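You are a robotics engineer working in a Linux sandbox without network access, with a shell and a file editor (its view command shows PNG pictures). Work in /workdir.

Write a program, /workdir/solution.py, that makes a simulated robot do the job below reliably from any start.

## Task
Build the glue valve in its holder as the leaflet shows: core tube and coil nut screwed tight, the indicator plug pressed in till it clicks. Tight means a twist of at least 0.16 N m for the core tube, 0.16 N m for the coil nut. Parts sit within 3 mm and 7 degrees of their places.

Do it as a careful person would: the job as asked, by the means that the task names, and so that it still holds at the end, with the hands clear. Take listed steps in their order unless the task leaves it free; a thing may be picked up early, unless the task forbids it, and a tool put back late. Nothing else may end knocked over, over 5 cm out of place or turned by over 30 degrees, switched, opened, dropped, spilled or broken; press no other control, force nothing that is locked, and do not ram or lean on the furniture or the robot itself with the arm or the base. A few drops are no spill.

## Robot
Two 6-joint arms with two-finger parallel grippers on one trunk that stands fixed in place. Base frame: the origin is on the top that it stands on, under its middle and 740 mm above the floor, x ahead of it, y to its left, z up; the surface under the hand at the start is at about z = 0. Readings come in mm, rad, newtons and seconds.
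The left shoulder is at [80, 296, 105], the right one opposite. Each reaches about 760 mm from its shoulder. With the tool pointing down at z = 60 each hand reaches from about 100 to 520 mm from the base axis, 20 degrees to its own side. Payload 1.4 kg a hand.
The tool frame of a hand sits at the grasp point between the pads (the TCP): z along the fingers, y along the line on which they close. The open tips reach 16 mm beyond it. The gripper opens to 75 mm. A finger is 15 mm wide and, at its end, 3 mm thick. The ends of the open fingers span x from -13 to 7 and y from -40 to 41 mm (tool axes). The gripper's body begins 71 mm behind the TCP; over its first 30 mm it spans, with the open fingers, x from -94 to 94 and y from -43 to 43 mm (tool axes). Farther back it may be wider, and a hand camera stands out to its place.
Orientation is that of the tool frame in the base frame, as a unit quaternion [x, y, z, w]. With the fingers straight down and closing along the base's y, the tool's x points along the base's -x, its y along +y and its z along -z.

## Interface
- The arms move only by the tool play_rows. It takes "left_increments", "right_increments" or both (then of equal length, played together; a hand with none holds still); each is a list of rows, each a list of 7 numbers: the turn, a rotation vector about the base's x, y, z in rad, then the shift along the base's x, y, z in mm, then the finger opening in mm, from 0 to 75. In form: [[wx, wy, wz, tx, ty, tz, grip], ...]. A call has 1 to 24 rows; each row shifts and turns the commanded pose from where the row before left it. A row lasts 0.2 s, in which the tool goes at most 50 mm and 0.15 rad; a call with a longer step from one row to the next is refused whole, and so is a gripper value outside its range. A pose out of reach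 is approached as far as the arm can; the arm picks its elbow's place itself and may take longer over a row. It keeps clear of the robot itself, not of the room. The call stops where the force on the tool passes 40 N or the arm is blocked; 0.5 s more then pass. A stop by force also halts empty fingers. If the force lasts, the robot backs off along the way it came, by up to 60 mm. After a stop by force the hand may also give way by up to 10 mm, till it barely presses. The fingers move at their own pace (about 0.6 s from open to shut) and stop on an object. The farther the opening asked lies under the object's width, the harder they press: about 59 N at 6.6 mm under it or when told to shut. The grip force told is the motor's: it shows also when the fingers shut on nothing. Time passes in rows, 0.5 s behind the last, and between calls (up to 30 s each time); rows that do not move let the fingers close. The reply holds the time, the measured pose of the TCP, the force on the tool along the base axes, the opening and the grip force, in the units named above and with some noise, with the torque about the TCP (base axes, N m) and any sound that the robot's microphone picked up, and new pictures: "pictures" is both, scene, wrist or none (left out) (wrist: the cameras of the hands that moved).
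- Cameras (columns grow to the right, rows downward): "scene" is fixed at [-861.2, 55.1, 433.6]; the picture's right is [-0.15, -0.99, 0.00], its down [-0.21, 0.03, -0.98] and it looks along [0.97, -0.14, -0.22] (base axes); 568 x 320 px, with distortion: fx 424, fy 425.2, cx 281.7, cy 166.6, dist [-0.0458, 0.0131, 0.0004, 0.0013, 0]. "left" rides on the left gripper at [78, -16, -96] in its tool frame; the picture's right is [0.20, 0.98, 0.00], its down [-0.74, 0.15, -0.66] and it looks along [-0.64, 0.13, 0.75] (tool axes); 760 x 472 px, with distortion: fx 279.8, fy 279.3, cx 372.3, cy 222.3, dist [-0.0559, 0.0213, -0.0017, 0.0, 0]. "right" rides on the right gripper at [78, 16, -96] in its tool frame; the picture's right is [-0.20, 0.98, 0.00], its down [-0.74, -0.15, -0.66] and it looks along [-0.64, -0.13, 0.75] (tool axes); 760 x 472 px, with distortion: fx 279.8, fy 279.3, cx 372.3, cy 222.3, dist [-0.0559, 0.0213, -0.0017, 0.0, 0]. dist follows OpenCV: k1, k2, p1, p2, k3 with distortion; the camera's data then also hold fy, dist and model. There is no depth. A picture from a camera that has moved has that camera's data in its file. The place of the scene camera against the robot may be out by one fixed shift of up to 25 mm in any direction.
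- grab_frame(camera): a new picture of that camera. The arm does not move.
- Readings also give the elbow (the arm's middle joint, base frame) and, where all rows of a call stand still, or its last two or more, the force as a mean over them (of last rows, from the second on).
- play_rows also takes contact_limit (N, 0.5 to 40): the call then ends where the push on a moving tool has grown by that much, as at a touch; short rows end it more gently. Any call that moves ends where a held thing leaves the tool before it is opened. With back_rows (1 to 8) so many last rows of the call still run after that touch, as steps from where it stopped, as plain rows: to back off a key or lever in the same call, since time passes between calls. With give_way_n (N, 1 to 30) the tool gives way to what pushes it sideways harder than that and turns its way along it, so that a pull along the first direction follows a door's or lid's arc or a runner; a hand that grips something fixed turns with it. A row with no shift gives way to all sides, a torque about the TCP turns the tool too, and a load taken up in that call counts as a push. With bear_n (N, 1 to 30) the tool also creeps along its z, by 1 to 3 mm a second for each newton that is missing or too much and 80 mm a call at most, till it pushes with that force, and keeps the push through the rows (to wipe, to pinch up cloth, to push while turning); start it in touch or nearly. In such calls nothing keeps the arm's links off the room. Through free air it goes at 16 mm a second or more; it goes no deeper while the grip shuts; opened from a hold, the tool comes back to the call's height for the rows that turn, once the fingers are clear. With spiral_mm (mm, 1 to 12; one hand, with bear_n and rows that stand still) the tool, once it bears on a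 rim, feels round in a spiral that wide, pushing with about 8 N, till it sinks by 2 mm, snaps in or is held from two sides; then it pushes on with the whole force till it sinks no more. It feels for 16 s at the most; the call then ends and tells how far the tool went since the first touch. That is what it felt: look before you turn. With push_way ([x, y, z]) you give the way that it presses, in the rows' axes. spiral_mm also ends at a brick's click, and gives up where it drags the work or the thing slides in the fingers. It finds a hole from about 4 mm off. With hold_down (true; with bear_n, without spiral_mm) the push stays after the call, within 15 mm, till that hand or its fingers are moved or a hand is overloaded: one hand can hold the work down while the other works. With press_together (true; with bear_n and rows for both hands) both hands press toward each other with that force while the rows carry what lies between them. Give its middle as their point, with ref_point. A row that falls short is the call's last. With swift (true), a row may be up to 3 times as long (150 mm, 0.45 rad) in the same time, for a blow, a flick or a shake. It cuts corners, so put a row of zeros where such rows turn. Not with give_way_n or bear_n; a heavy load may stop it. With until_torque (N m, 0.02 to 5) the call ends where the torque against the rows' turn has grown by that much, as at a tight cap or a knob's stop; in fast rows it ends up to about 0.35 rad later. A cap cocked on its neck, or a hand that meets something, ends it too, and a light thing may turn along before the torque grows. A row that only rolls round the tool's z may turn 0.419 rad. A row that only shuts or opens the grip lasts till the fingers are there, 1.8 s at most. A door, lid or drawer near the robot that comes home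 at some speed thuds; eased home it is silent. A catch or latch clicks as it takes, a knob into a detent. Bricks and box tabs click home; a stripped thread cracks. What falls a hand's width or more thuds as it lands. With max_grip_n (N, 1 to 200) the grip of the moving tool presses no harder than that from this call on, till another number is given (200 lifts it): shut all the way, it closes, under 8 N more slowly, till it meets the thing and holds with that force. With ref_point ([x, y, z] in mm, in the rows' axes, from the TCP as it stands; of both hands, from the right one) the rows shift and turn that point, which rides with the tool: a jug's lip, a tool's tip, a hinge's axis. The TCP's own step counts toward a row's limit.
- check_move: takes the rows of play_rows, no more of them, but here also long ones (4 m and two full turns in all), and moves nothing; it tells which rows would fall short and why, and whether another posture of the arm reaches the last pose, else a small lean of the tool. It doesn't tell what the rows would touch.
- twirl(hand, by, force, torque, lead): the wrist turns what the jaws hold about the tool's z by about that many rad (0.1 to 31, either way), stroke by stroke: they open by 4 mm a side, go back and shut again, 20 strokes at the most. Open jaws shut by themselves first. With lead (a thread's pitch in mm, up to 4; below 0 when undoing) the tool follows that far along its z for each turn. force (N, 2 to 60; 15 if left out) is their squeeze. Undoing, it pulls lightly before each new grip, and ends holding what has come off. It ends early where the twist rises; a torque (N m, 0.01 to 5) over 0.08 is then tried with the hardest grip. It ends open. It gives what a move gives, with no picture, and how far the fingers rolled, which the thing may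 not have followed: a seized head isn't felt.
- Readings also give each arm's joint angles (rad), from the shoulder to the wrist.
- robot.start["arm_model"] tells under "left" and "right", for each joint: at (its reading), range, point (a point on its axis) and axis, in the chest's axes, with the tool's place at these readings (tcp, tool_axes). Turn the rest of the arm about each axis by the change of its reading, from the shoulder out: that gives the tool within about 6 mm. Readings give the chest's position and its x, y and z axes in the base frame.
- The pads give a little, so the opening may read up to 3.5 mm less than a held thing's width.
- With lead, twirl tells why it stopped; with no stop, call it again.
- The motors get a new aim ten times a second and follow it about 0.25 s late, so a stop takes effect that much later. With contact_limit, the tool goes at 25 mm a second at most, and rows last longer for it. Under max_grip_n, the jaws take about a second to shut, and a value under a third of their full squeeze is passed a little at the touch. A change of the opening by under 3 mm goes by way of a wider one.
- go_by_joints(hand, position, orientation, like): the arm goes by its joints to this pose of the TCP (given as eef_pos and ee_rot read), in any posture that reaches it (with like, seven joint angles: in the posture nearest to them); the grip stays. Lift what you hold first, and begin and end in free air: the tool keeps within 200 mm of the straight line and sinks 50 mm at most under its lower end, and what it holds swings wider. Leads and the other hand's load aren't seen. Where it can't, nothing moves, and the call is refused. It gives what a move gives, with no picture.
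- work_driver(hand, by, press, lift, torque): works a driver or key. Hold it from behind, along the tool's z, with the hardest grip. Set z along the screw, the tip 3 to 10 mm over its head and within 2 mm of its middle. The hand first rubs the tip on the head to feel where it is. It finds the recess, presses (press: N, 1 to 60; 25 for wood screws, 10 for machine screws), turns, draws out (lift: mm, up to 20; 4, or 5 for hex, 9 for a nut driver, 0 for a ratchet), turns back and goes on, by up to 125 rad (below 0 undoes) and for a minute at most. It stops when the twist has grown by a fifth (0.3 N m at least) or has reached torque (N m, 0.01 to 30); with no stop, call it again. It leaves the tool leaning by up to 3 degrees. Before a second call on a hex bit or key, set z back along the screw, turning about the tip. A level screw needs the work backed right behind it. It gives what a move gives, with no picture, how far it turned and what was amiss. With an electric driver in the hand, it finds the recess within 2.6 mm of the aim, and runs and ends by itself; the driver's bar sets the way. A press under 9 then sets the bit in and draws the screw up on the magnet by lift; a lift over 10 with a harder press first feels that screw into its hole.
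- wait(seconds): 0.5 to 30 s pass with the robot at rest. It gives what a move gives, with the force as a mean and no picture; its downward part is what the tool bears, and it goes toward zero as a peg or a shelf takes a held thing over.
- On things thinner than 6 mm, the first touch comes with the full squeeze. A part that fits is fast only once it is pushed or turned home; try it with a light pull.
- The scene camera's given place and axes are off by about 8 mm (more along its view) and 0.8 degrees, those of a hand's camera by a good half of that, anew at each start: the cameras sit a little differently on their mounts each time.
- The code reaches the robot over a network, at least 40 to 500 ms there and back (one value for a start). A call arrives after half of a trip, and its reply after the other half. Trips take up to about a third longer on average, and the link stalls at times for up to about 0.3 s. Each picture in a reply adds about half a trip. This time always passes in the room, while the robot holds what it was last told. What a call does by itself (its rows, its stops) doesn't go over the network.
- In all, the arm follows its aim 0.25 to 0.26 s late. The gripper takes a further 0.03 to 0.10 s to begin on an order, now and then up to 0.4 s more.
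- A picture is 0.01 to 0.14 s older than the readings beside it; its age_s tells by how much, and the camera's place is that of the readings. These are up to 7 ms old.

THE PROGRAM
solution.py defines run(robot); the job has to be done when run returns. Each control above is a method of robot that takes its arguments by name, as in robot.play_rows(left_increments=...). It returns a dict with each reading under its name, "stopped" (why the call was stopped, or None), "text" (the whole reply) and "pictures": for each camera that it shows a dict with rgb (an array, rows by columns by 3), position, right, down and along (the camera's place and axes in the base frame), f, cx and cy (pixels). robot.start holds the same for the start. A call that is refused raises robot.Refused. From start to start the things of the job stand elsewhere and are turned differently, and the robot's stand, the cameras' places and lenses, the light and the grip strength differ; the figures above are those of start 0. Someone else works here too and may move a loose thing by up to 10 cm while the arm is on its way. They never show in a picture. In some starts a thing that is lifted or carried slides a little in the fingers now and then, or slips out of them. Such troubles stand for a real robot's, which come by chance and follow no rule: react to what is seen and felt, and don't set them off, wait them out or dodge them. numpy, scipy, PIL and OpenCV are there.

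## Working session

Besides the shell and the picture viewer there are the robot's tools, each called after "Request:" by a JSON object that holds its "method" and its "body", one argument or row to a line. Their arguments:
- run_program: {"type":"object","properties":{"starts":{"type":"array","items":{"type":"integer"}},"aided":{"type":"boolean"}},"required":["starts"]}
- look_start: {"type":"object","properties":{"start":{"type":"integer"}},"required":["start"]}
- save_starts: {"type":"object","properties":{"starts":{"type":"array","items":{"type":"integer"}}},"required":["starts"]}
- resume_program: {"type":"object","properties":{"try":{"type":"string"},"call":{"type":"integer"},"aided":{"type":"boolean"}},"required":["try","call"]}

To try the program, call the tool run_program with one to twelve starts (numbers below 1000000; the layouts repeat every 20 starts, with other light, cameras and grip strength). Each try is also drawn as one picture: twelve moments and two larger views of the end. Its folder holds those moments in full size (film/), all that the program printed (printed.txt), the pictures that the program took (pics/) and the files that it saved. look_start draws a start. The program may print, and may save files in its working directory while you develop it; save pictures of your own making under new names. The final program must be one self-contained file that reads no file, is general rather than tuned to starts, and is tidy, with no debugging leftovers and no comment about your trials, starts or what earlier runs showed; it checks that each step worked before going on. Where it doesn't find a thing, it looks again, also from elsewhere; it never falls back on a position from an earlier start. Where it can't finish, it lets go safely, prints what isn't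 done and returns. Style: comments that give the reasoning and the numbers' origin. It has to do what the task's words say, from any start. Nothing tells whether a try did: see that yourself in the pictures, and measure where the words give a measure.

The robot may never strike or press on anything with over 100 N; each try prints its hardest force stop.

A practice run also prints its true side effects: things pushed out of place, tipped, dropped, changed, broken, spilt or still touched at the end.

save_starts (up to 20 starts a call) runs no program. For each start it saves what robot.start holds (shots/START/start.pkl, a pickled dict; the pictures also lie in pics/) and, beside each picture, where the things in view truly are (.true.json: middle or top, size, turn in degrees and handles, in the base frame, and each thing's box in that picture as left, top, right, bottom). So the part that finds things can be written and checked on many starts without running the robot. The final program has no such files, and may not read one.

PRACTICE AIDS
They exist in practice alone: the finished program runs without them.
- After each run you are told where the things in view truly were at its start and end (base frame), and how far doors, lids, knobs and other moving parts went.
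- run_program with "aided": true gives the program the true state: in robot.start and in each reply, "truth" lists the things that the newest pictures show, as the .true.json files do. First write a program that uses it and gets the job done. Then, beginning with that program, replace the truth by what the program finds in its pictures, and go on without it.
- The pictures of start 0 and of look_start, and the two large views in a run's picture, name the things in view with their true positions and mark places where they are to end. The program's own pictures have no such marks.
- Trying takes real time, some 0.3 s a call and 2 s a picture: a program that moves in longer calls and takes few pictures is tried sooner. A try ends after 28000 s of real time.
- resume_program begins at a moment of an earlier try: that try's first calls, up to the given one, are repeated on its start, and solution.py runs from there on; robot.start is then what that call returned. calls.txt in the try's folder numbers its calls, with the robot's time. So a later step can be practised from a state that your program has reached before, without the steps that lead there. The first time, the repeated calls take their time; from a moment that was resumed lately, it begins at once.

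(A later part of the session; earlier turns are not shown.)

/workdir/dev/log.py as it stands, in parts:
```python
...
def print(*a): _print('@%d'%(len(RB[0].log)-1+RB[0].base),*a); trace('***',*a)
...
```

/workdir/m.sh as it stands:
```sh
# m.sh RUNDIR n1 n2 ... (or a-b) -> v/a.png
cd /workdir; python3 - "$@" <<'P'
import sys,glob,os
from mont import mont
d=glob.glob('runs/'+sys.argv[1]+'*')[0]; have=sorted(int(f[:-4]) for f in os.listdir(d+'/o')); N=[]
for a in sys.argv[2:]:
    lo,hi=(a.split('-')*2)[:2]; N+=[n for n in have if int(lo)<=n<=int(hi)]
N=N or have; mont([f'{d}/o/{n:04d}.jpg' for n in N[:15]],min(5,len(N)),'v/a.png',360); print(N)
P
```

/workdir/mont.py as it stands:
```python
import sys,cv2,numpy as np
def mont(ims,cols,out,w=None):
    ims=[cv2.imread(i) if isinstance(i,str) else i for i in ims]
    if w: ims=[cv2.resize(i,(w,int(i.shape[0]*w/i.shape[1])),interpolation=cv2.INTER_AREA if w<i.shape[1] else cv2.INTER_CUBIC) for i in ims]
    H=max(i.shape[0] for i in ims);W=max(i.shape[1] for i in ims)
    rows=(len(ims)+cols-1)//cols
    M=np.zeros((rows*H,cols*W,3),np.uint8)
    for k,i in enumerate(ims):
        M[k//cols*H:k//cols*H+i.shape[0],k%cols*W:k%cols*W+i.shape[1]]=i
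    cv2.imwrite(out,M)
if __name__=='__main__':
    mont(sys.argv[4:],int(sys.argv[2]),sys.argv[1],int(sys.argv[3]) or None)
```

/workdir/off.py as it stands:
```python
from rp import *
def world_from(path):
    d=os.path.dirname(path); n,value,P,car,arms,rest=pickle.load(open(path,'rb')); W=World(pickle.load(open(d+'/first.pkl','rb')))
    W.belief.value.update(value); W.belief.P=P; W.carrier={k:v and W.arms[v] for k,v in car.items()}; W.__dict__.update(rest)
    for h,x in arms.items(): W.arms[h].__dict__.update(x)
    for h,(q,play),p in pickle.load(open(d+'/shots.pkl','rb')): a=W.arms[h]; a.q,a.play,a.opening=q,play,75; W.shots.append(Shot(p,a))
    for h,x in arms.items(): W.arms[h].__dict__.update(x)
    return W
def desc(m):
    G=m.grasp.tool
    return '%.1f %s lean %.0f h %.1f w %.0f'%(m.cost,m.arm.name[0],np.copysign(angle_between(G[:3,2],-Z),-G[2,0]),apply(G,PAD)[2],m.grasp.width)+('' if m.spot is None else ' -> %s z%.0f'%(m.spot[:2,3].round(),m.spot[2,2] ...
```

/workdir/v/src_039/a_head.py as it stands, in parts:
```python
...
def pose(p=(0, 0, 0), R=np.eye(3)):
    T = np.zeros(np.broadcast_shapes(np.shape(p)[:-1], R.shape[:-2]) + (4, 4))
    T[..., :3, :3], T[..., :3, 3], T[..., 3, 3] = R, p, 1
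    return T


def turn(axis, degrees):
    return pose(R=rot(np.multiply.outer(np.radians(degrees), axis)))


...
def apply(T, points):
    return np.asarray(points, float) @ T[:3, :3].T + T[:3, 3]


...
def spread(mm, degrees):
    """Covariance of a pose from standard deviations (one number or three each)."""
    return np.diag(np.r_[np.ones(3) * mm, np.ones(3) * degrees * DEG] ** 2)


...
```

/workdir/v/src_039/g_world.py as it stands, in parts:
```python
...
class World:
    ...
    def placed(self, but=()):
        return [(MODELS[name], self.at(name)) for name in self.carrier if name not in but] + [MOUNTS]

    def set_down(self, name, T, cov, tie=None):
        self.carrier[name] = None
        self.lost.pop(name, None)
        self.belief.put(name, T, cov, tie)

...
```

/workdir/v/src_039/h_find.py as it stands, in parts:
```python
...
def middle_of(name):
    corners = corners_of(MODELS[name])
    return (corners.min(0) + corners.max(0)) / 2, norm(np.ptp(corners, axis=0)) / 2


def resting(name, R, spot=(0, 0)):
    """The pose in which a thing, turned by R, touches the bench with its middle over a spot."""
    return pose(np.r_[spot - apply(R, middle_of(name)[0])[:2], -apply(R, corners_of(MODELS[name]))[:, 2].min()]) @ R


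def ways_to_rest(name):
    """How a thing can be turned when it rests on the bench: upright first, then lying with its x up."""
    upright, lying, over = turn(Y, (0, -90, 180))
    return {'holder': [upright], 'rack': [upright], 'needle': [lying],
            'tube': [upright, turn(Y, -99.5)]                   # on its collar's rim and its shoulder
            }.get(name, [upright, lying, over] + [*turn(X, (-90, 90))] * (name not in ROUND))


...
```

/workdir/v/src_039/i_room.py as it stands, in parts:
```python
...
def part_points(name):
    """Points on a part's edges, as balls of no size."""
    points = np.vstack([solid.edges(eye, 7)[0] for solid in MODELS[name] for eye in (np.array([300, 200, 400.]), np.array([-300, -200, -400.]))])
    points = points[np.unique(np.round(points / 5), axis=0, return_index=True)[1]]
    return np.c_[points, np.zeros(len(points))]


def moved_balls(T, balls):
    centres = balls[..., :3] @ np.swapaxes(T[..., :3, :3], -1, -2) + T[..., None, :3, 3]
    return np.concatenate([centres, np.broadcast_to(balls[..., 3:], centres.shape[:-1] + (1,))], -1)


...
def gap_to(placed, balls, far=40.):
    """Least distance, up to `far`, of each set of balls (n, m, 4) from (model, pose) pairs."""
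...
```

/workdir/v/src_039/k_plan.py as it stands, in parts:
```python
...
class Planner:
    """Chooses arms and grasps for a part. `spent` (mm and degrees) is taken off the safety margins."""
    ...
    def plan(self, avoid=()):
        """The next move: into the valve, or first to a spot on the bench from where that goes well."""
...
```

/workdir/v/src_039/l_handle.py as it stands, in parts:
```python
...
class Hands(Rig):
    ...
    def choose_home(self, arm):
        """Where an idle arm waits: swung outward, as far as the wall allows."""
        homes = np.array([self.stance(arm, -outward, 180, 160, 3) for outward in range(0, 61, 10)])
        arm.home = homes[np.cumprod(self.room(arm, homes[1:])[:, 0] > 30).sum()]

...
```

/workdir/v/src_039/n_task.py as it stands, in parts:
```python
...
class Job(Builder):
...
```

```bash
cd /workdir; cat src/e_links.py src/f_belief.py
```

```text
# ---------------------------------------------------------------- kinematics

JOINTS = [0, 1, 3, 4, 5, 6]                 # of the seven readings, the third is no joint


class Links:
    """An arm as drawn: a swivel, three parallel hinges, a wrist swing and a roll.

    Its tool stands at Rz(q0) Ry(q1 + q2 + q3) Rx(q4) Rz(q5), and the last two axes meet, so
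    both ways of the kinematics have a closed form. The methods take stacks of postures.
    """

    def __init__(self, model, chest):
        point, axis = np.array(model['point'])[JOINTS] + chest, np.array(model['axis'])[JOINTS]
        self.sense = np.where([1, 0, 0, 0, 1, 1], np.sign(axis[0, 2]), 1)   # one arm counts mirrored
        self.range = np.sort(self.posture(np.transpose(model['range'])), axis=0).T
        wrist = point[4] + axis[4] * (axis[4] @ (point[5] - point[4]))
        chain = np.array([*point[:4], wrist, np.array(model['tcp']) + chest])
        self.base = chain[0]
        frames = self.frames(self.posture(model['at']))[[0, 1, 2, 3, 5]]
        self.links = np.einsum('kji,kj->ki', frames, np.diff(chain, axis=0)) * [1, 0, 1]

    def posture(self, readings):
        return (np.array(readings)[..., JOINTS] - [0, 0, 0, 0, np.pi / 2, 0]) * self.sense

    @staticmethod
    def frames(q):
        turns = rot(q[..., None] * [Z, Y, Y, Y, X, Z])
        return np.stack(list(itertools.accumulate(np.moveaxis(turns, -3, 0), np.matmul)), -3)

    def chain(self, q):
        """Tool pose; points on the six axes; the six axes."""
        R = self.frames(q)
        steps = (R[..., [0, 1, 2, 3, 5], :, :] @ self.links[..., None])[..., 0]
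        points = self.base + np.cumsum(np.insert(steps, 0, 0, axis=-2), -2)
        axes = (R @ np.array([Z, Y, Y, Y, X, Z])[..., None])[..., 0]
        return pose(points[..., 5, :], R[..., 5, :, :]), points[..., [0, 1, 2, 3, 4, 4], :], axes

    def tool(self, q):
        return self.chain(q)[0]

    def jacobian(self, q):
        T, points, axes = self.chain(q)
        return np.vstack([np.cross(axes, T[:3, 3] - points).T, axes.T])

    def angles(self, T):
        """Joint angles (elbow up) for tool poses; NaN where the arm is too short."""
        wrist = T[..., :3, 3] - T[..., :3, :3] @ self.links[4] - self.base
        swivel = np.arctan2(wrist[..., 1], wrist[..., 0])
        M = rot(-swivel[..., None] * Z) @ T[..., :3, :3]
        pitch = np.arctan2(M[..., 0, 2], M[..., 2, 2]) % (2 * np.pi)
        # In the arm's plane, as complex numbers z + i x, a hinge multiplies by exp(i q).
        post, upper, fore, palm = self.links[:4, 2] + 1j * self.links[:4, 0]
        span = wrist[..., 2] + 1j * norm(wrist[..., :2]) - post - palm * np.exp(1j * pitch)
        with np.errstate(invalid='ignore'):
            bend = np.arccos((abs(span) ** 2 - abs(upper) ** 2 - abs(fore) ** 2) / (2 * abs(upper * fore)))
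        elbow = bend - np.angle(fore / upper)
        shoulder = np.angle(span * np.conj(upper + fore * np.exp(1j * elbow)))
        return np.stack([swivel, shoulder, elbow, pitch - shoulder - elbow,
                         -np.arcsin(M[..., 1, 2].clip(-1, 1)), np.arctan2(M[..., 1, 0], M[..., 1, 1])], -1)

    def slack(self, q):
        """Degrees to the nearest joint limit; negative where q is no solution."""
        room = np.minimum(q - self.range[:, 0], self.range[:, 1] - q).min(-1)
        return np.nan_to_num(room / DEG, nan=-90)

    def weight(self, q):
        """Torque of the arm's weight on each joint (N m), from rough masses of the links."""
        T, points, axes = self.chain(q)
        hand = T[..., :3, 3] + T[..., :3, :3] @ [-30, 0, -85]
        middles = np.stack([*np.moveaxis(points[..., 1:5, :] + points[..., 2:, :], -2, 0) / 2, hand], -2)
        beyond = np.triu(np.ones((6, 6)))[:, 1:] * [1.3, 1., .45, .4, .75]
        lever = beyond @ middles - beyond.sum(1)[:, None] * points
        return (np.cross(lever, -9.81e-3 * Z) * axes).sum(-1)


# ---------------------------------------------------------------- what is known, and how well

class Belief:
    """One Kalman filter over the arms' errors, the cameras' mounts and the poses of all things.

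    A frame is a pair: a pose, and its Jacobian by the filter's state.
    """

    def __init__(self, sizes):
        ends = np.cumsum(list(sizes.values()))
        self.rows = {key: slice(end - n, end) for (key, n), end in zip(sizes.items(), ends)}
        self.value = {}
        self.P = np.zeros((ends[-1], ends[-1]))

    def put(self, key, value, cov, tie=None):
        """Set a block anew; `tie` tells how it depends on the present state."""
        rows = self.rows[key]
        tie = np.zeros((len(cov), len(self.P))) if tie is None else tie
        cross = tie @ self.P
        self.P[rows], self.P[:, rows] = cross, cross.T
        self.P[rows, rows] = cross @ tie.T + cov
        self.value[key] = value

    def loosen(self, key, cov):
        self.P[self.rows[key], self.rows[key]] += cov

    def fade(self, key, keep, cov):
        rows = self.rows[key]
        self.put(key, keep * self.value[key], cov, keep * np.eye(len(self.P))[rows])

    def ground(self):
        return np.eye(4), np.zeros((6, len(self.P)))

    def frame(self, key, parent):
        (T, G), local = parent, self.value[key]
        G = carry(T[:3, :3] @ local[:3, 3]) @ G
        G[:, self.rows[key]] += twice(T)
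        return T @ local, G

    def cov(self, G):
        return G @ self.P @ G.T

    def learn(self, G, info, pull):
        """Take in a measurement of G x, given by its normal equations."""
        gain = self.P @ G.T @ inv(np.eye(len(G)) + info @ self.cov(G))
        step = gain @ pull
        self.P -= gain @ info @ G @ self.P
        self.P = (self.P + self.P.T) / 2
        for key, old in self.value.items():
            change = step[self.rows[key]]
            self.value[key] = nudge(old, change) if old.ndim == 2 else old + change


def against(frame, other):
    """Jacobian of one frame as it appears to another (in the base's axes)."""
    return frame[1] - carry(frame[0][:3, 3] - other[0][:3, 3]) @ other[1]


# The links stand off the motors' readings by fixed offsets, by bending under their weight
# (degrees per N m), by play (degrees, behind the last movement) and by a rest that changes
# with the posture. Means and spreads were measured by looking at the holder from many sides.
ERRORS = np.r_[np.zeros(6), 0, .05, .15, .3, .7, 0, -.1, -.04, -.01, -.04, -.08, -.08] * DEG
ERRORS_SD = np.r_[np.full(6, 1.5), 0, .05, .08, .3, .4, 0, .04, .03, .03, .04, .04, .04] * DEG
REST_SD = np.array([.06, .06, .08, .15, .15, .15]) * DEG


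class Arm:
    """An arm as it truly stands."""

    def __init__(self, name, start, belief):
        self.name, self.belief = name, belief
        self.links = Links(start['arm_model'][name], np.array(start['chest position']))
        self.q = self.links.posture(start[name + '_joint angles'])
        self.play = np.zeros(6)
        self.read(start)
        picture = start['pictures'][name]
        axes = np.array([picture['right'], picture['down'], picture['along']]).T
        given = pose(picture['position'], rot(rotvec(axes)))
        belief.put((name, 'errors'), ERRORS, np.diag(ERRORS_SD ** 2))
        belief.put((name, 'rest'), np.zeros(6), np.diag(REST_SD ** 2))
        belief.put((name, 'foot'), pose(self.links.base), spread(.5, .1))
        belief.put((name, 'flange'), np.eye(4), spread(.7, .3))
        belief.put((name, 'camera'), inv(self.links.tool(self.q)) @ given, spread(5, .5))

    @staticmethod
    def blocks(name):
        return {(name, key): 18 if key == 'errors' else 6 for key in ('errors', 'rest', 'foot', 'flange', 'camera')}

    def read(self, reply):
        """Joint angles are told to 0.03 degrees, the tool's place to 0.1 mm: use both."""
        q = self.links.posture(reply[self.name + '_joint angles'])
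        J = self.links.jacobian(q)[:3]
        miss = reply[self.name + '_eef_pos'] - self.links.tool(q)[:3, 3]
        q += J.T @ np.linalg.solve(J @ J.T + (.1 / .03 / DEG) ** 2 * np.eye(3), miss)
        moved, self.q = q - self.q, q
        self.play = np.clip(self.play + moved / (.1 * DEG), -1, 1)
        self.opening = reply[self.name + '_opening']
        if (self.name, 'rest') in self.belief.value:
            keep = np.exp(-norm(moved) / .6)
            jitter = np.minimum(.015 * DEG + .1 * abs(moved), .04 * DEG)
            self.belief.fade((self.name, 'rest'), keep, np.diag((1 - keep ** 2) * REST_SD ** 2 + jitter ** 2))

    def causes(self, q, play):
        """What each of the 18 error numbers is multiplied by, as three rows of six."""
        return np.stack(np.broadcast_arrays(1., self.links.weight(q), play), -2)

    def error(self, q, play):
        errors, rest = (self.belief.value[self.name, key] for key in ('errors', 'rest'))
        return (self.causes(q, play) * errors.reshape(3, 6)).sum(-2) + rest

    def tool_frame(self, q=None, play=None):
        q, play = (self.q, self.play) if q is None else (q, play)
        true = q + self.error(q, play)
        foot, G = self.belief.frame((self.name, 'foot'), self.belief.ground())
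        T = foot @ pose(-self.links.base) @ self.links.tool(true)
        G, J = carry(T[:3, 3] - foot[:3, 3]) @ G, self.links.jacobian(true)
        G[:, self.belief.rows[self.name, 'errors']] = np.tile(J, 3) * self.causes(q, play).ravel()
        G[:, self.belief.rows[self.name, 'rest']] = J
        return self.belief.frame((self.name, 'flange'), (T, G))

    def camera_frame(self, *stance):
        return self.belief.frame((self.name, 'camera'), self.tool_frame(*stance))

    @property
    def T(self):
        return self.tool_frame()[0]

    def tool(self, q):
        """True tool poses at these readings."""
        foot, flange = (self.belief.value[self.name, key] for key in ('foot', 'flange'))
        return foot @ pose(-self.links.base) @ self.links.tool(q + self.error(q, self.play)) @ flange

    def angles(self, T):
        """The readings at which the tool truly has these poses."""
        foot, flange = (self.belief.value[self.name, key] for key in ('foot', 'flange'))
        q = true = self.links.angles(pose(self.links.base) @ inv(foot) @ T @ inv(flange))
        for _ in range(2):
            q = true - self.error(q, self.play)
        return q
```

```bash
cd /workdir; cat > a19.py <<'E'
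# planner survey: part in a stance on a grid of places
from off import *
from multiprocessing import Pool
run,part,stance=sys.argv[1:4]
def one(a):
    cv2.setNumThreads(1); x,y,yaw=a
    W=world_from(f'runs/{run}/ck_{part}.pkl'); g=Job.__new__(Job); g.world=W
    for arm in W.arms.values(): g.choose_home(arm)
    T=resting(part,turn(Z,yaw)@ways_to_rest(part)[int(stance)],(x,y))
    gap=gap_to(W.placed(but=[part]),moved_balls(T,part_points(part))[None])[0]
    if gap<3: return
    W.set_down(part,T,spread(1,1)); out=f'{a} gap {gap:.0f}'; t=time.time()
    try:
        for k in range(4):
            m=Planner(W,part).plan(); out+=' | '+desc(m)
            if m.spot is None: break
            W.set_down(part,resting(part,pose(R=m.spot[:3,:3]),apply(m.spot,middle_of(part)[0])[:2]),spread(1,1))
        else: out+=' ENDLESS'
    except Trouble as e: out+=f' TROUBLE {e}'
    print(out,'%.0fs'%(time.time()-t),flush=True)
if __name__=='__main__':
    import time
    r=np.random.default_rng(0); n=int(sys.argv[4]) if len(sys.argv)>4 else 16
    Pool(2).map(one,[(int(r.uniform(190,500)),int(r.uniform(-300,300)),int(r.uniform(0,360))) for _ in range(n)],1)
E
cat rp.py | head -20; time python3 a19.py 039_start51 nozzle 2 12
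```

```text
from lib import *
import os
SHORT={'valve body':'body','brass nozzle':'nozzle','armature needle':'needle','return spring':'spring','core tube':'tube','round coil':'coil','coil nut':'nut','indicator plug':'plug','valve parts block':'rack'}
def truth_pose(t):
    n=SHORT.get(t['name'],t['name']); c=np.array(t['centre']); R=turn(Z,t['yaw']+180*(n=='coil')); off={'body':7.3,'coil':13.5}.get(n,0)
    if t['tilt']>45: return pose(c)@R@turn(X,t['tilt'])@pose((0,0,-t['size'][2]/2))
    return pose(c)@R@pose((-off,0,-t['size'][2]/2))
def shots_of(s):
    L=survey(s); W=World(L[0]['rep']); shots=[]; P={h:[] for h in HANDS}; TR={}
    for e in L:
        for t in e['rep'].get('truth') or []: TR.setdefault(SHORT.get(t['name'],t['name']),t)
    for e in L[1:]:
        r=e['rep']
        if 'left_eef_pos' not in r: continue
        for a in W.arms.values(): a.read(r)
        for h,p in r.get('pictures',{}).items():
            if h in HANDS and W.arms[h].opening>70 and len(P[h])<6: P[h].append(p); shots.append(Shot(p,W.arms[h]))
    for h in HANDS: W.learn_camera(W.arms[h],P[h])
    return W,shots,TR
if __name__=='__main__':
(195, 187, 328) gap 40 TROUBLE neither hand can bring the nozzle into the valve 5s
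(378, 137, 195) gap 33 TROUBLE neither hand can bring the nozzle into the valve 5s
(479, 189, 0) gap 40 | 22.3 l lean -135 h 23.0 w 13 -> [237.  20.] z0 | 8.1 r lean -52 h 35.3 w 13 5s
(244, 217, 194) gap 40 TROUBLE neither hand can bring the nozzle into the valve 4s
(228, 102, 232) gap 40 TROUBLE neither hand can bring the nozzle into the valve 5s
(282, -46, 10) gap 40 | 22.6 l lean -135 h 23.0 w 13 -> [237.  20.] z0 | 8.1 r lean -52 h 35.3 w 13 7s
(494, 111, 234) gap 40 TROUBLE neither hand can bring the nozzle into the valve 5s
(380, -69, 358) gap 30 | 22.7 l lean -135 h 23.0 w 13 -> [237.  20.] z0 | 8.1 r lean -52 h 35.3 w 13 8s
(403, -66, 48) gap 27 TROUBLE neither hand can bring the nozzle into the valve 3s
real	0m27.223s
user	0m52.497s
sys	0m0.431s
```

```bash
cd /workdir; for s in 47 69 ; do echo == $s; grep -nE 'insert|\*\*\*|plan|CHECK|final|find|DROP|drop' runs/039_start$s/trace.txt | cut -c1-220 | grep -A14 -E 'DROP (nut|coil)' | head -50; done; ./m.sh 039_start69 560-620
```

```text
== 47
205:*** DROP nut [457.  33.  62.]
206:*** nut: the left arm stopped: the nut slipped out
207:find nut 1 (np.float64(0.43), np.int64(1), array([475.,  65.,   8.]), np.float64(1.0)) ([495.0, 6.0, 8.0], 180)
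210:find nut 2 (np.float64(0.38), np.int64(1), array([489.,  15.,   8.]), np.float64(-1.0)) ([495.0, 6.0, 8.0], 180)
213:find nut 3 (np.float64(0.82), np.int64(2), array([491.,  16.,   8.]), np.float64(-1.0)) ([495.0, 6.0, 8.0], 180)
214:*** nut: neither hand can bring the nut into the valve
215:find nut 1 (np.float64(0.41), np.int64(1), array([487.,  23.,   8.]), np.float64(1.0)) ([495.0, 6.0, 8.0], 180)
218:find nut 2 (np.float64(0.9), np.int64(2), array([489.,  15.,   8.]), np.float64(-1.0)) ([495.0, 6.0, 8.0], 180)
219:*** nut: neither hand can bring the nut into the valve
220:find nut 1 (np.float64(0.47), np.int64(1), array([489.,  16.,   8.]), np.float64(-1.0)) ([495.0, 6.0, 8.0], 180)
223:find nut 2 (np.float64(0.96), np.int64(2), array([490.,  15.,   8.]), np.float64(-1.0)) ([495.0, 6.0, 8.0], 180)
224:*** nut: neither hand can bring the nut into the valve
225:find nut 1 (np.float64(0.44), np.int64(1), array([488.,  21.,   8.]), np.float64(1.0)) ([495.0, 6.0, 8.0], 180)
228:find nut 2 (np.float64(0.94), np.int64(2), array([489.,  16.,   8.]), np.float64(-1.0)) ([495.0, 6.0, 8.0], 180)
229:*** nut: neither hand can bring the nut into the valve
== 69
158:*** DROP coil [ 478. -252.   66.]
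159:*** coil: the right arm stopped: the coil slipped out
160:find coil 1 (np.float64(0.39), np.int64(1), array([ 472., -222.,   18.]), np.float64(1.0)) ([475.0, -273.0, 16.0], 90)
163:find coil 2 (np.float64(0.32), np.int64(1), array([ 472., -222.,   18.]), np.float64(1.0)) ([475.0, -273.0, 16.0], 90)
166:find coil 3 (np.float64(0.27), np.int64(2), array([ 490., -265.,   18.]), np.float64(0.0)) ([475.0, -273.0, 16.0], 90)
167:*** coil: neither hand can take the coil where it is
168:find coil 1 (np.float64(0.23), np.int64(1), array([ 490., -264.,   18.]), np.float64(0.0)) ([475.0, -273.0, 16.0], 90)
171:find coil 2 (np.float64(0.49), np.int64(2), array([ 490., -264.,   18.]), np.float64(0.0)) ([475.0, -273.0, 16.0], 90)
172:*** coil: neither hand can take the coil where it is
173:find coil 1 (np.float64(0.24), np.int64(1), array([ 489., -264.,   18.]), np.float64(0.0)) ([475.0, -273.0, 16.0], 90)
176:find coil 2 (np.float64(0.48), np.int64(2), array([ 489., -264.,   18.]), np.float64(0.0)) ([475.0, -273.0, 16.0], 90)
177:*** coil: neither hand can take the coil where it is
178:find coil 1 None ([475.0, -273.0, 16.0], 90)
181:find coil 2 None ([475.0, -273.0, 16.0], 90)
184:find coil 3 (np.float64(0.79), np.int64(3), array([ 490., -264.,   18.]), np.float64(0.0)) ([475.0, -273.0, 16.0], 90)
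[566, 570, 573, 576, 578, 590, 594, 598, 602, 606, 610, 614, 618]
```

View /workdir/v/a.png

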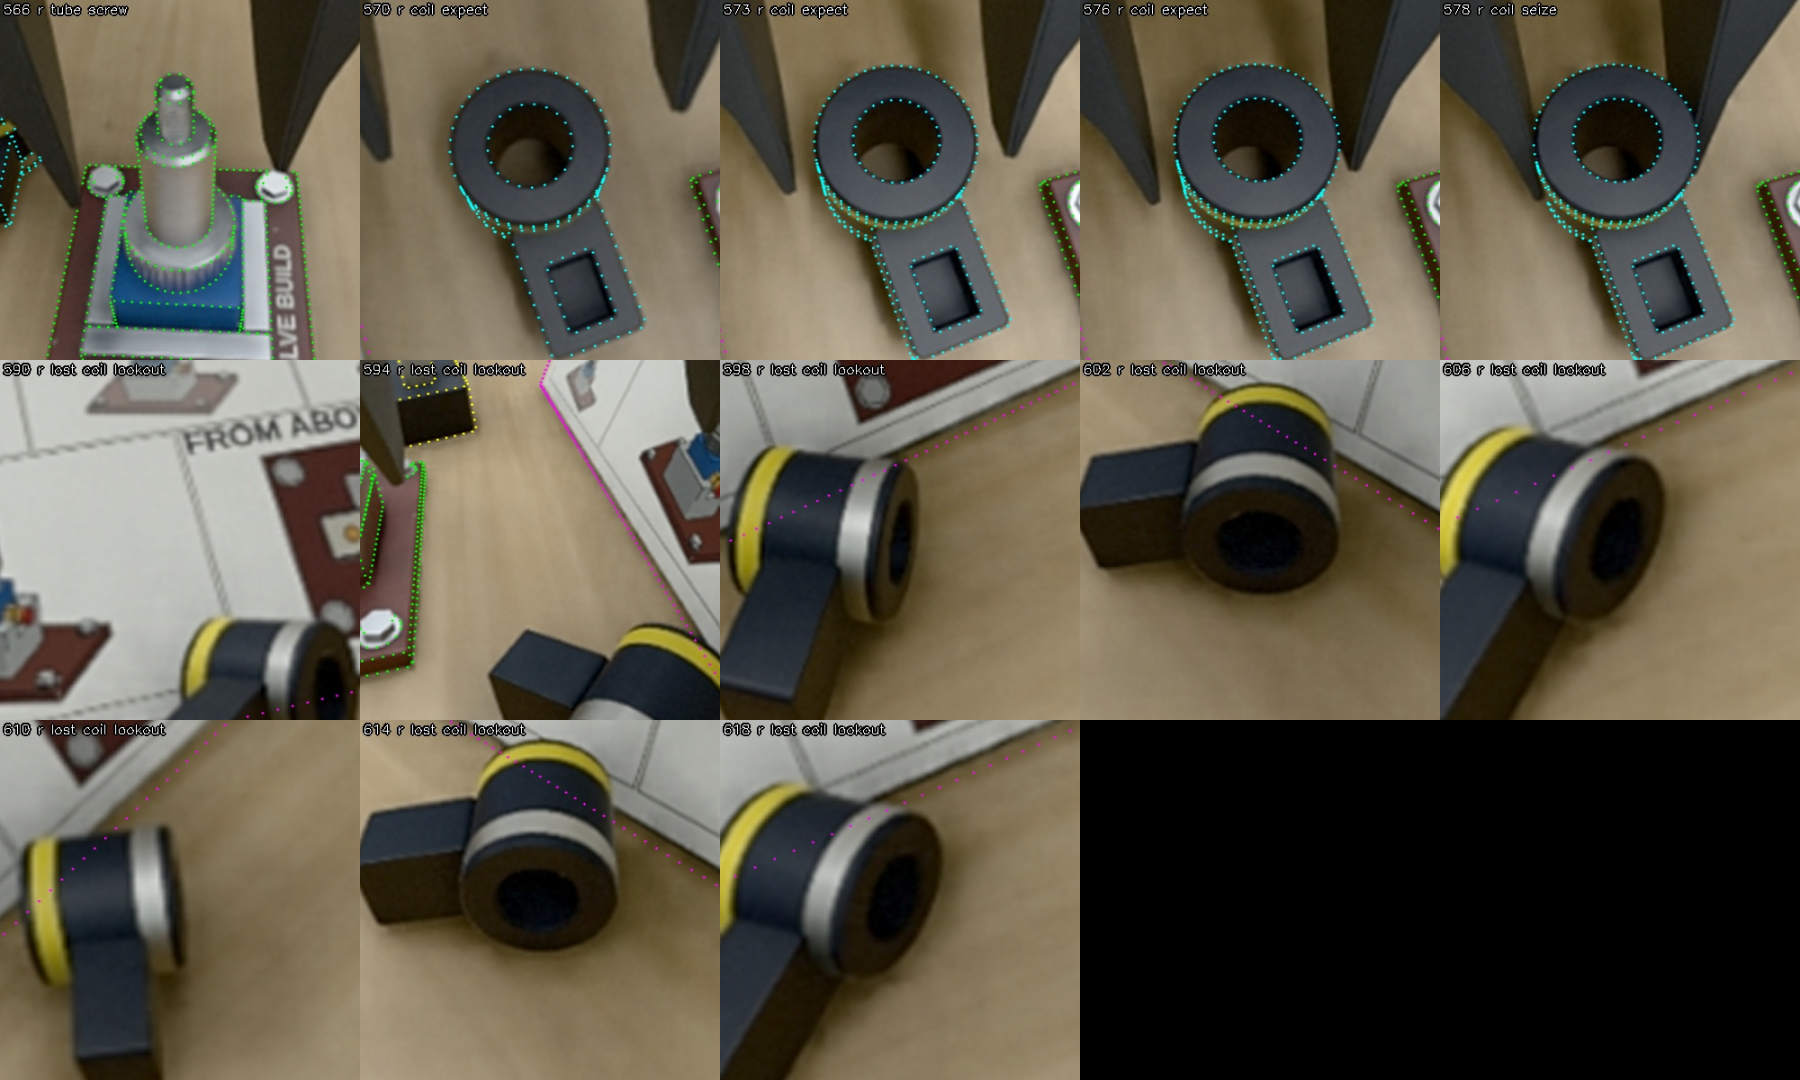

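```bash
cd /workdir; for s in 66 58 ; do echo == $s; grep -nE 'insert|\*\*\*|plan|CHECK|final|find|DROP|drop' runs/039_start$s/trace.txt | cut -c1-200 | sed -n '12,60p'; done; ./m.sh 039_start66 140-230
```

```text
== 66
12:plan body 4.7 right lean 0.0 at [160.  47.   0.] None
17:*** DROP body [159.  48.  27.]
18:*** body: the right arm stopped: the body slipped out
19:find body 1 (np.float64(0.29), np.int64(1), array([161.,  42.,  18.]), np.float64(1.0)) ([173.0, 39.0, 18.0], 0)
22:find body 2 (np.float64(0.79), np.int64(2), array([161.,  42.,  18.]), np.float64(1.0)) ([173.0, 39.0, 18.0], 0)
23:plan body 7.8 right lean 0.0 at [160.  49.   0.] None
31:107 r insert body hol=0.58/2.1 bod=0.38/1.3 | xy [1.37 0.88] depth 1.8 sd [0.18 0.27 0.49] z 33.9 tilt 8.6 | true [389, -144, 55] foot 33 tilt 9 yaw -45
33:118 r insert body hol=0.62/2.7 bod=0.32/1.1 | xy [-0.8  -0.49] depth 5.3 sd [0.19 0.21 0.46] z 30.5 tilt 8.5 | true [390, -141, 51] foot 29 tilt 9 yaw -45
34:120 r insert body hol=0.59/0.8 bod=0.39/0.9 | xy [-1.02  0.4 ] depth 10.6 sd [0.18 0.24 0.42] z 25.2 tilt 0.4 | true [390, -142, 45] foot 27 tilt 0 yaw -45
36:*** ok body 124 26.0 0
37:CHECKPOINT nozzle 124
38:plan nozzle 5.2 right lean 8.0 at [365.  31.  -0.] None
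43:*** DROP nozzle [348.  53.  73.]
44:*** nozzle: the right arm stopped: the nozzle slipped out
45:find nozzle 1 (np.float64(0.51), np.int64(1), array([364.,  32.,  17.]), np.float64(1.0)) ([348.0, 34.0, 7.0], 90)
48:find nozzle 2 (np.float64(0.46), np.int64(1), array([363.,  32.,  17.]), np.float64(1.0)) ([348.0, 34.0, 7.0], 90)
51:find nozzle 3 (np.float64(0.39), np.int64(1), array([338.,  37.,   6.]), np.float64(0.0)) ([348.0, 34.0, 7.0], 90)
54:find nozzle 4 (np.float64(0.9), np.int64(2), array([340.,  37.,   6.]), np.float64(0.0)) ([348.0, 34.0, 7.0], 90)
55:*** plan nozzle 29.7 left lean -90.0 at [346.  52.   6.] [242.   4.   6.]
57:*** nozzle: the nozzle is not seen where it was
58:find nozzle 1 None ([348.0, 34.0, 7.0], 90)
61:find nozzle 2 None ([348.0, 34.0, 7.0], 90)
64:find nozzle 3 (np.float64(0.27), np.int64(1), array([335.,  33.,  17.]), np.float64(-1.0)) ([348.0, 34.0, 7.0], 90)
67:find nozzle 4 (np.float64(0.47), np.int64(1), array([332.,  27.,  17.]), np.float64(-1.0)) ([348.0, 34.0, 7.0], 90)
70:find nozzle 5 (np.float64(1.12), np.int64(3), array([338.,  37.,   6.]), np.float64(0.0)) ([348.0, 34.0, 7.0], 90)
71:*** plan nozzle 29.9 right lean -90.0 at [347.  52.   6.] [ 378. -270.    6.]
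74:*** nozzle: the nozzle is not seen where it was
75:find nozzle 1 None ([348.0, 34.0, 7.0], 90)
78:find nozzle 2 None ([348.0, 34.0, 7.0], 90)
81:find nozzle 3 (np.float64(0.38), np.int64(1), array([339.,  37.,   6.]), np.float64(0.0)) ([348.0, 34.0, 7.0], 90)
84:find nozzle 4 (np.float64(0.74), np.int64(2), array([338.,  36.,   6.]), np.float64(0.0)) ([348.0, 34.0, 7.0], 90)
85:*** plan nozzle 30.6 left lean -90.0 at [347.  52.   6.] [238.   0.   6.]
87:*** nozzle: the nozzle is not seen where it was
88:find nozzle 1 None ([348.0, 34.0, 7.0], 90)
91:find nozzle 2 None ([348.0, 34.0, 7.0], 90)
94:find nozzle 3 (np.float64(0.41), np.int64(1), array([339.,  37.,   6.]), np.float64(0.0)) ([348.0, 34.0, 7.0], 90)
97:find nozzle 4 (np.float64(0.54), np.int64(2), array([339.,  36.,   6.]), np.float64(0.0)) ([348.0, 34.0, 7.0], 90)
98:*** plan nozzle 31.1 right lean -90.0 at [347.  52.   6.] [ 381. -286.    6.]
101:*** nozzle: the nozzle is not seen where it was
102:find nozzle 1 None ([348.0, 34.0, 7.0], 90)
105:find nozzle 2 None ([348.0, 34.0, 7.0], 90)
108:find nozzle 3 (np.float64(0.34), np.int64(1), array([339.,  37.,   6.]), np.float64(0.0)) ([348.0, 34.0, 7.0], 90)
111:find nozzle 4 (np.float64(0.73), np.int64(2), array([338.,  36.,   6.]), np.float64(0.0)) ([348.0, 34.0, 7.0], 90)
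112:*** plan nozzle 31.6 left lean -90.0 at [347.  52.   6.] [238.   0.   6.]
114:*** nozzle: the nozzle is not seen where it was
115:find nozzle 1 None ([348.0, 34.0, 7.0], 90)
118:find nozzle 2 None ([348.0, 34.0, 7.0], 90)
121:find nozzle 3 (np.float64(0.22), np.int64(1), array([339.,  37.,   6.]), np.float64(0.0)) ([348.0, 34.0, 7.0], 90)
124:find nozzle 4 (np.float64(0.52), np.int64(2), array([339.,  36.,   6.]), np.float64(0.0)) ([348.0, 34.0, 7.0], 90)
== 58
12:plan body 4.5 left lean -7.0 at [276. 369.  -0.] None
22:80 l insert body hol=0.63/0.7 bod=0.50/0.8 | xy [0.56 0.73] depth 5.8 sd [0.2  0.22 0.44] z 30.0 tilt 7.9 | true [374, 125, 49] foot 27 tilt 8 yaw -90
23:82 l insert body hol=0.68/1.4 bod=0.52/0.8 | xy [-0.17  0.09] depth 10.1 sd [0.19 0.23 0.45] z 25.7 tilt 0.5 | true [375, 123, 45] foot 26 tilt 1 yaw -90
25:*** ok body 86 26.0 0
26:CHECKPOINT nozzle 86
27:plan nozzle 4.4 left lean 0.0 at [345. 261.  -0.] None
35:118 l insert nozzle hol=0.74/0.7 noz=0.55/0.5 bod=0.51/1.2 | xy [-0.02 -0.4 ] depth 4.0 sd [0.26 0.19 0.43] z 35.7 tilt 1.3 | true [375, 130, 53] foot 36 tilt 2 yaw 99
41:*** ok nozzle 130 14.0 0
42:CHECKPOINT needle 130
43:plan needle 12.9 right lean -60.0 at [389.   9.   6.] None
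53:167 r insert needle hol=0.67/0.8 nee=0.54/0.7 bod=0.49/0.3 | xy [-0.16 -0.4 ] depth 4.6 sd [0.26 0.23 0.42] z 41.1 tilt 0.8 | true [374, 131, 66] foot 41 tilt 1 yaw -148
54:169 r insert needle hol=0.68/1.0 nee=0.58/0.8 bod=0.54/0.5 | xy [-0.57  0.19] depth 4.3 sd [0.25 0.23 0.42] z 41.4 tilt 0.5 | true [374, 131, 66] foot 41 tilt 0 yaw -149
56:*** ok needle 173 38.0 2
57:CHECKPOINT spring 173
58:plan spring 4.6 left lean 8.0 at [396. 363.  24.] None
63:*** DROP spring [396. 363.  55.]
64:*** spring: the left arm stopped: the spring slipped out
65:find rack 1 (np.float64(0.87), np.int64(1), array([392., 385.,  15.]), np.float64(1.0)) ([385.0, 393.0, 15.0], 0)
68:find rack 2 (np.float64(1.9), np.int64(2), array([393., 385.,  15.]), np.float64(1.0)) ([385.0, 393.0, 15.0], 0)
69:find spring 1 (np.float64(0.78), np.int64(1), array([396., 363.,  33.]), np.float64(1.0)) ([390.0, 371.0, 33.0], 0)
72:find spring 2 (np.float64(0.76), np.int64(2), array([396., 363.,  33.]), np.float64(1.0)) ([390.0, 371.0, 33.0], 0)
73:plan spring 4.7 left lean 8.0 at [396. 362.  24.] None
83:241 l insert spring hol=0.75/0.3 spr=0.67/0.3 nee=0.62/0.4 | xy [-0.24 -0.21] depth 7.2 sd [0.48 0.28 0.54] z 78.3 tilt 1.3 | true [374, 131, 88] foot 78 tilt 1 yaw -115
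85:*** ok spring 245 78.0 2
86:CHECKPOINT tube 245
87:plan tube 3.9 left lean 8.0 at [242. 174.   0.] None
92:*** DROP tube [241. 176.  29.]
97:279 l insert tube hol=0.60/0.8 tub=0.62/0.6 bod=0.54/0.4 | xy [-0.47 -0.73] depth -16.7 sd [0.32 0.32 0.38] z 77.6 tilt 0.4 | true [374, 131, 111] foot 78 tilt 1 yaw 74
100:289 l insert tube hol=0.61/1.1 tub=0.67/0.7 bod=0.44/0.5 | xy [0.37 0.11] depth 5.8 sd [0.26 0.25 0.38] z 55.0 tilt 1.0 | true [375, 130, 88] foot 55 tilt 1 yaw 74
102:*** tube: no free way for the left arm
105:*** tube: no free way for the left arm
108:*** tube: no free way for the left arm
111:*** tube: no free way for the left arm
114:*** tube: no free way for the left arm
117:*** tube: no free way for the left arm
120:*** tube: no free way for the left arm
123:*** tube: no free way for the left arm
126:*** tube: no free way for the left arm
129:*** tube: no free way for the left arm
132:*** tube: no free way for the left arm
133:*** Not done: tube, coil, nut, plug (the tube is not in place)
134:*** real 817 cpu 104 sim 696.8
[140, 155, 159, 163, 167, 171, 175, 180, 185, 193, 197, 205, 209, 214, 218, 222, 226]
```

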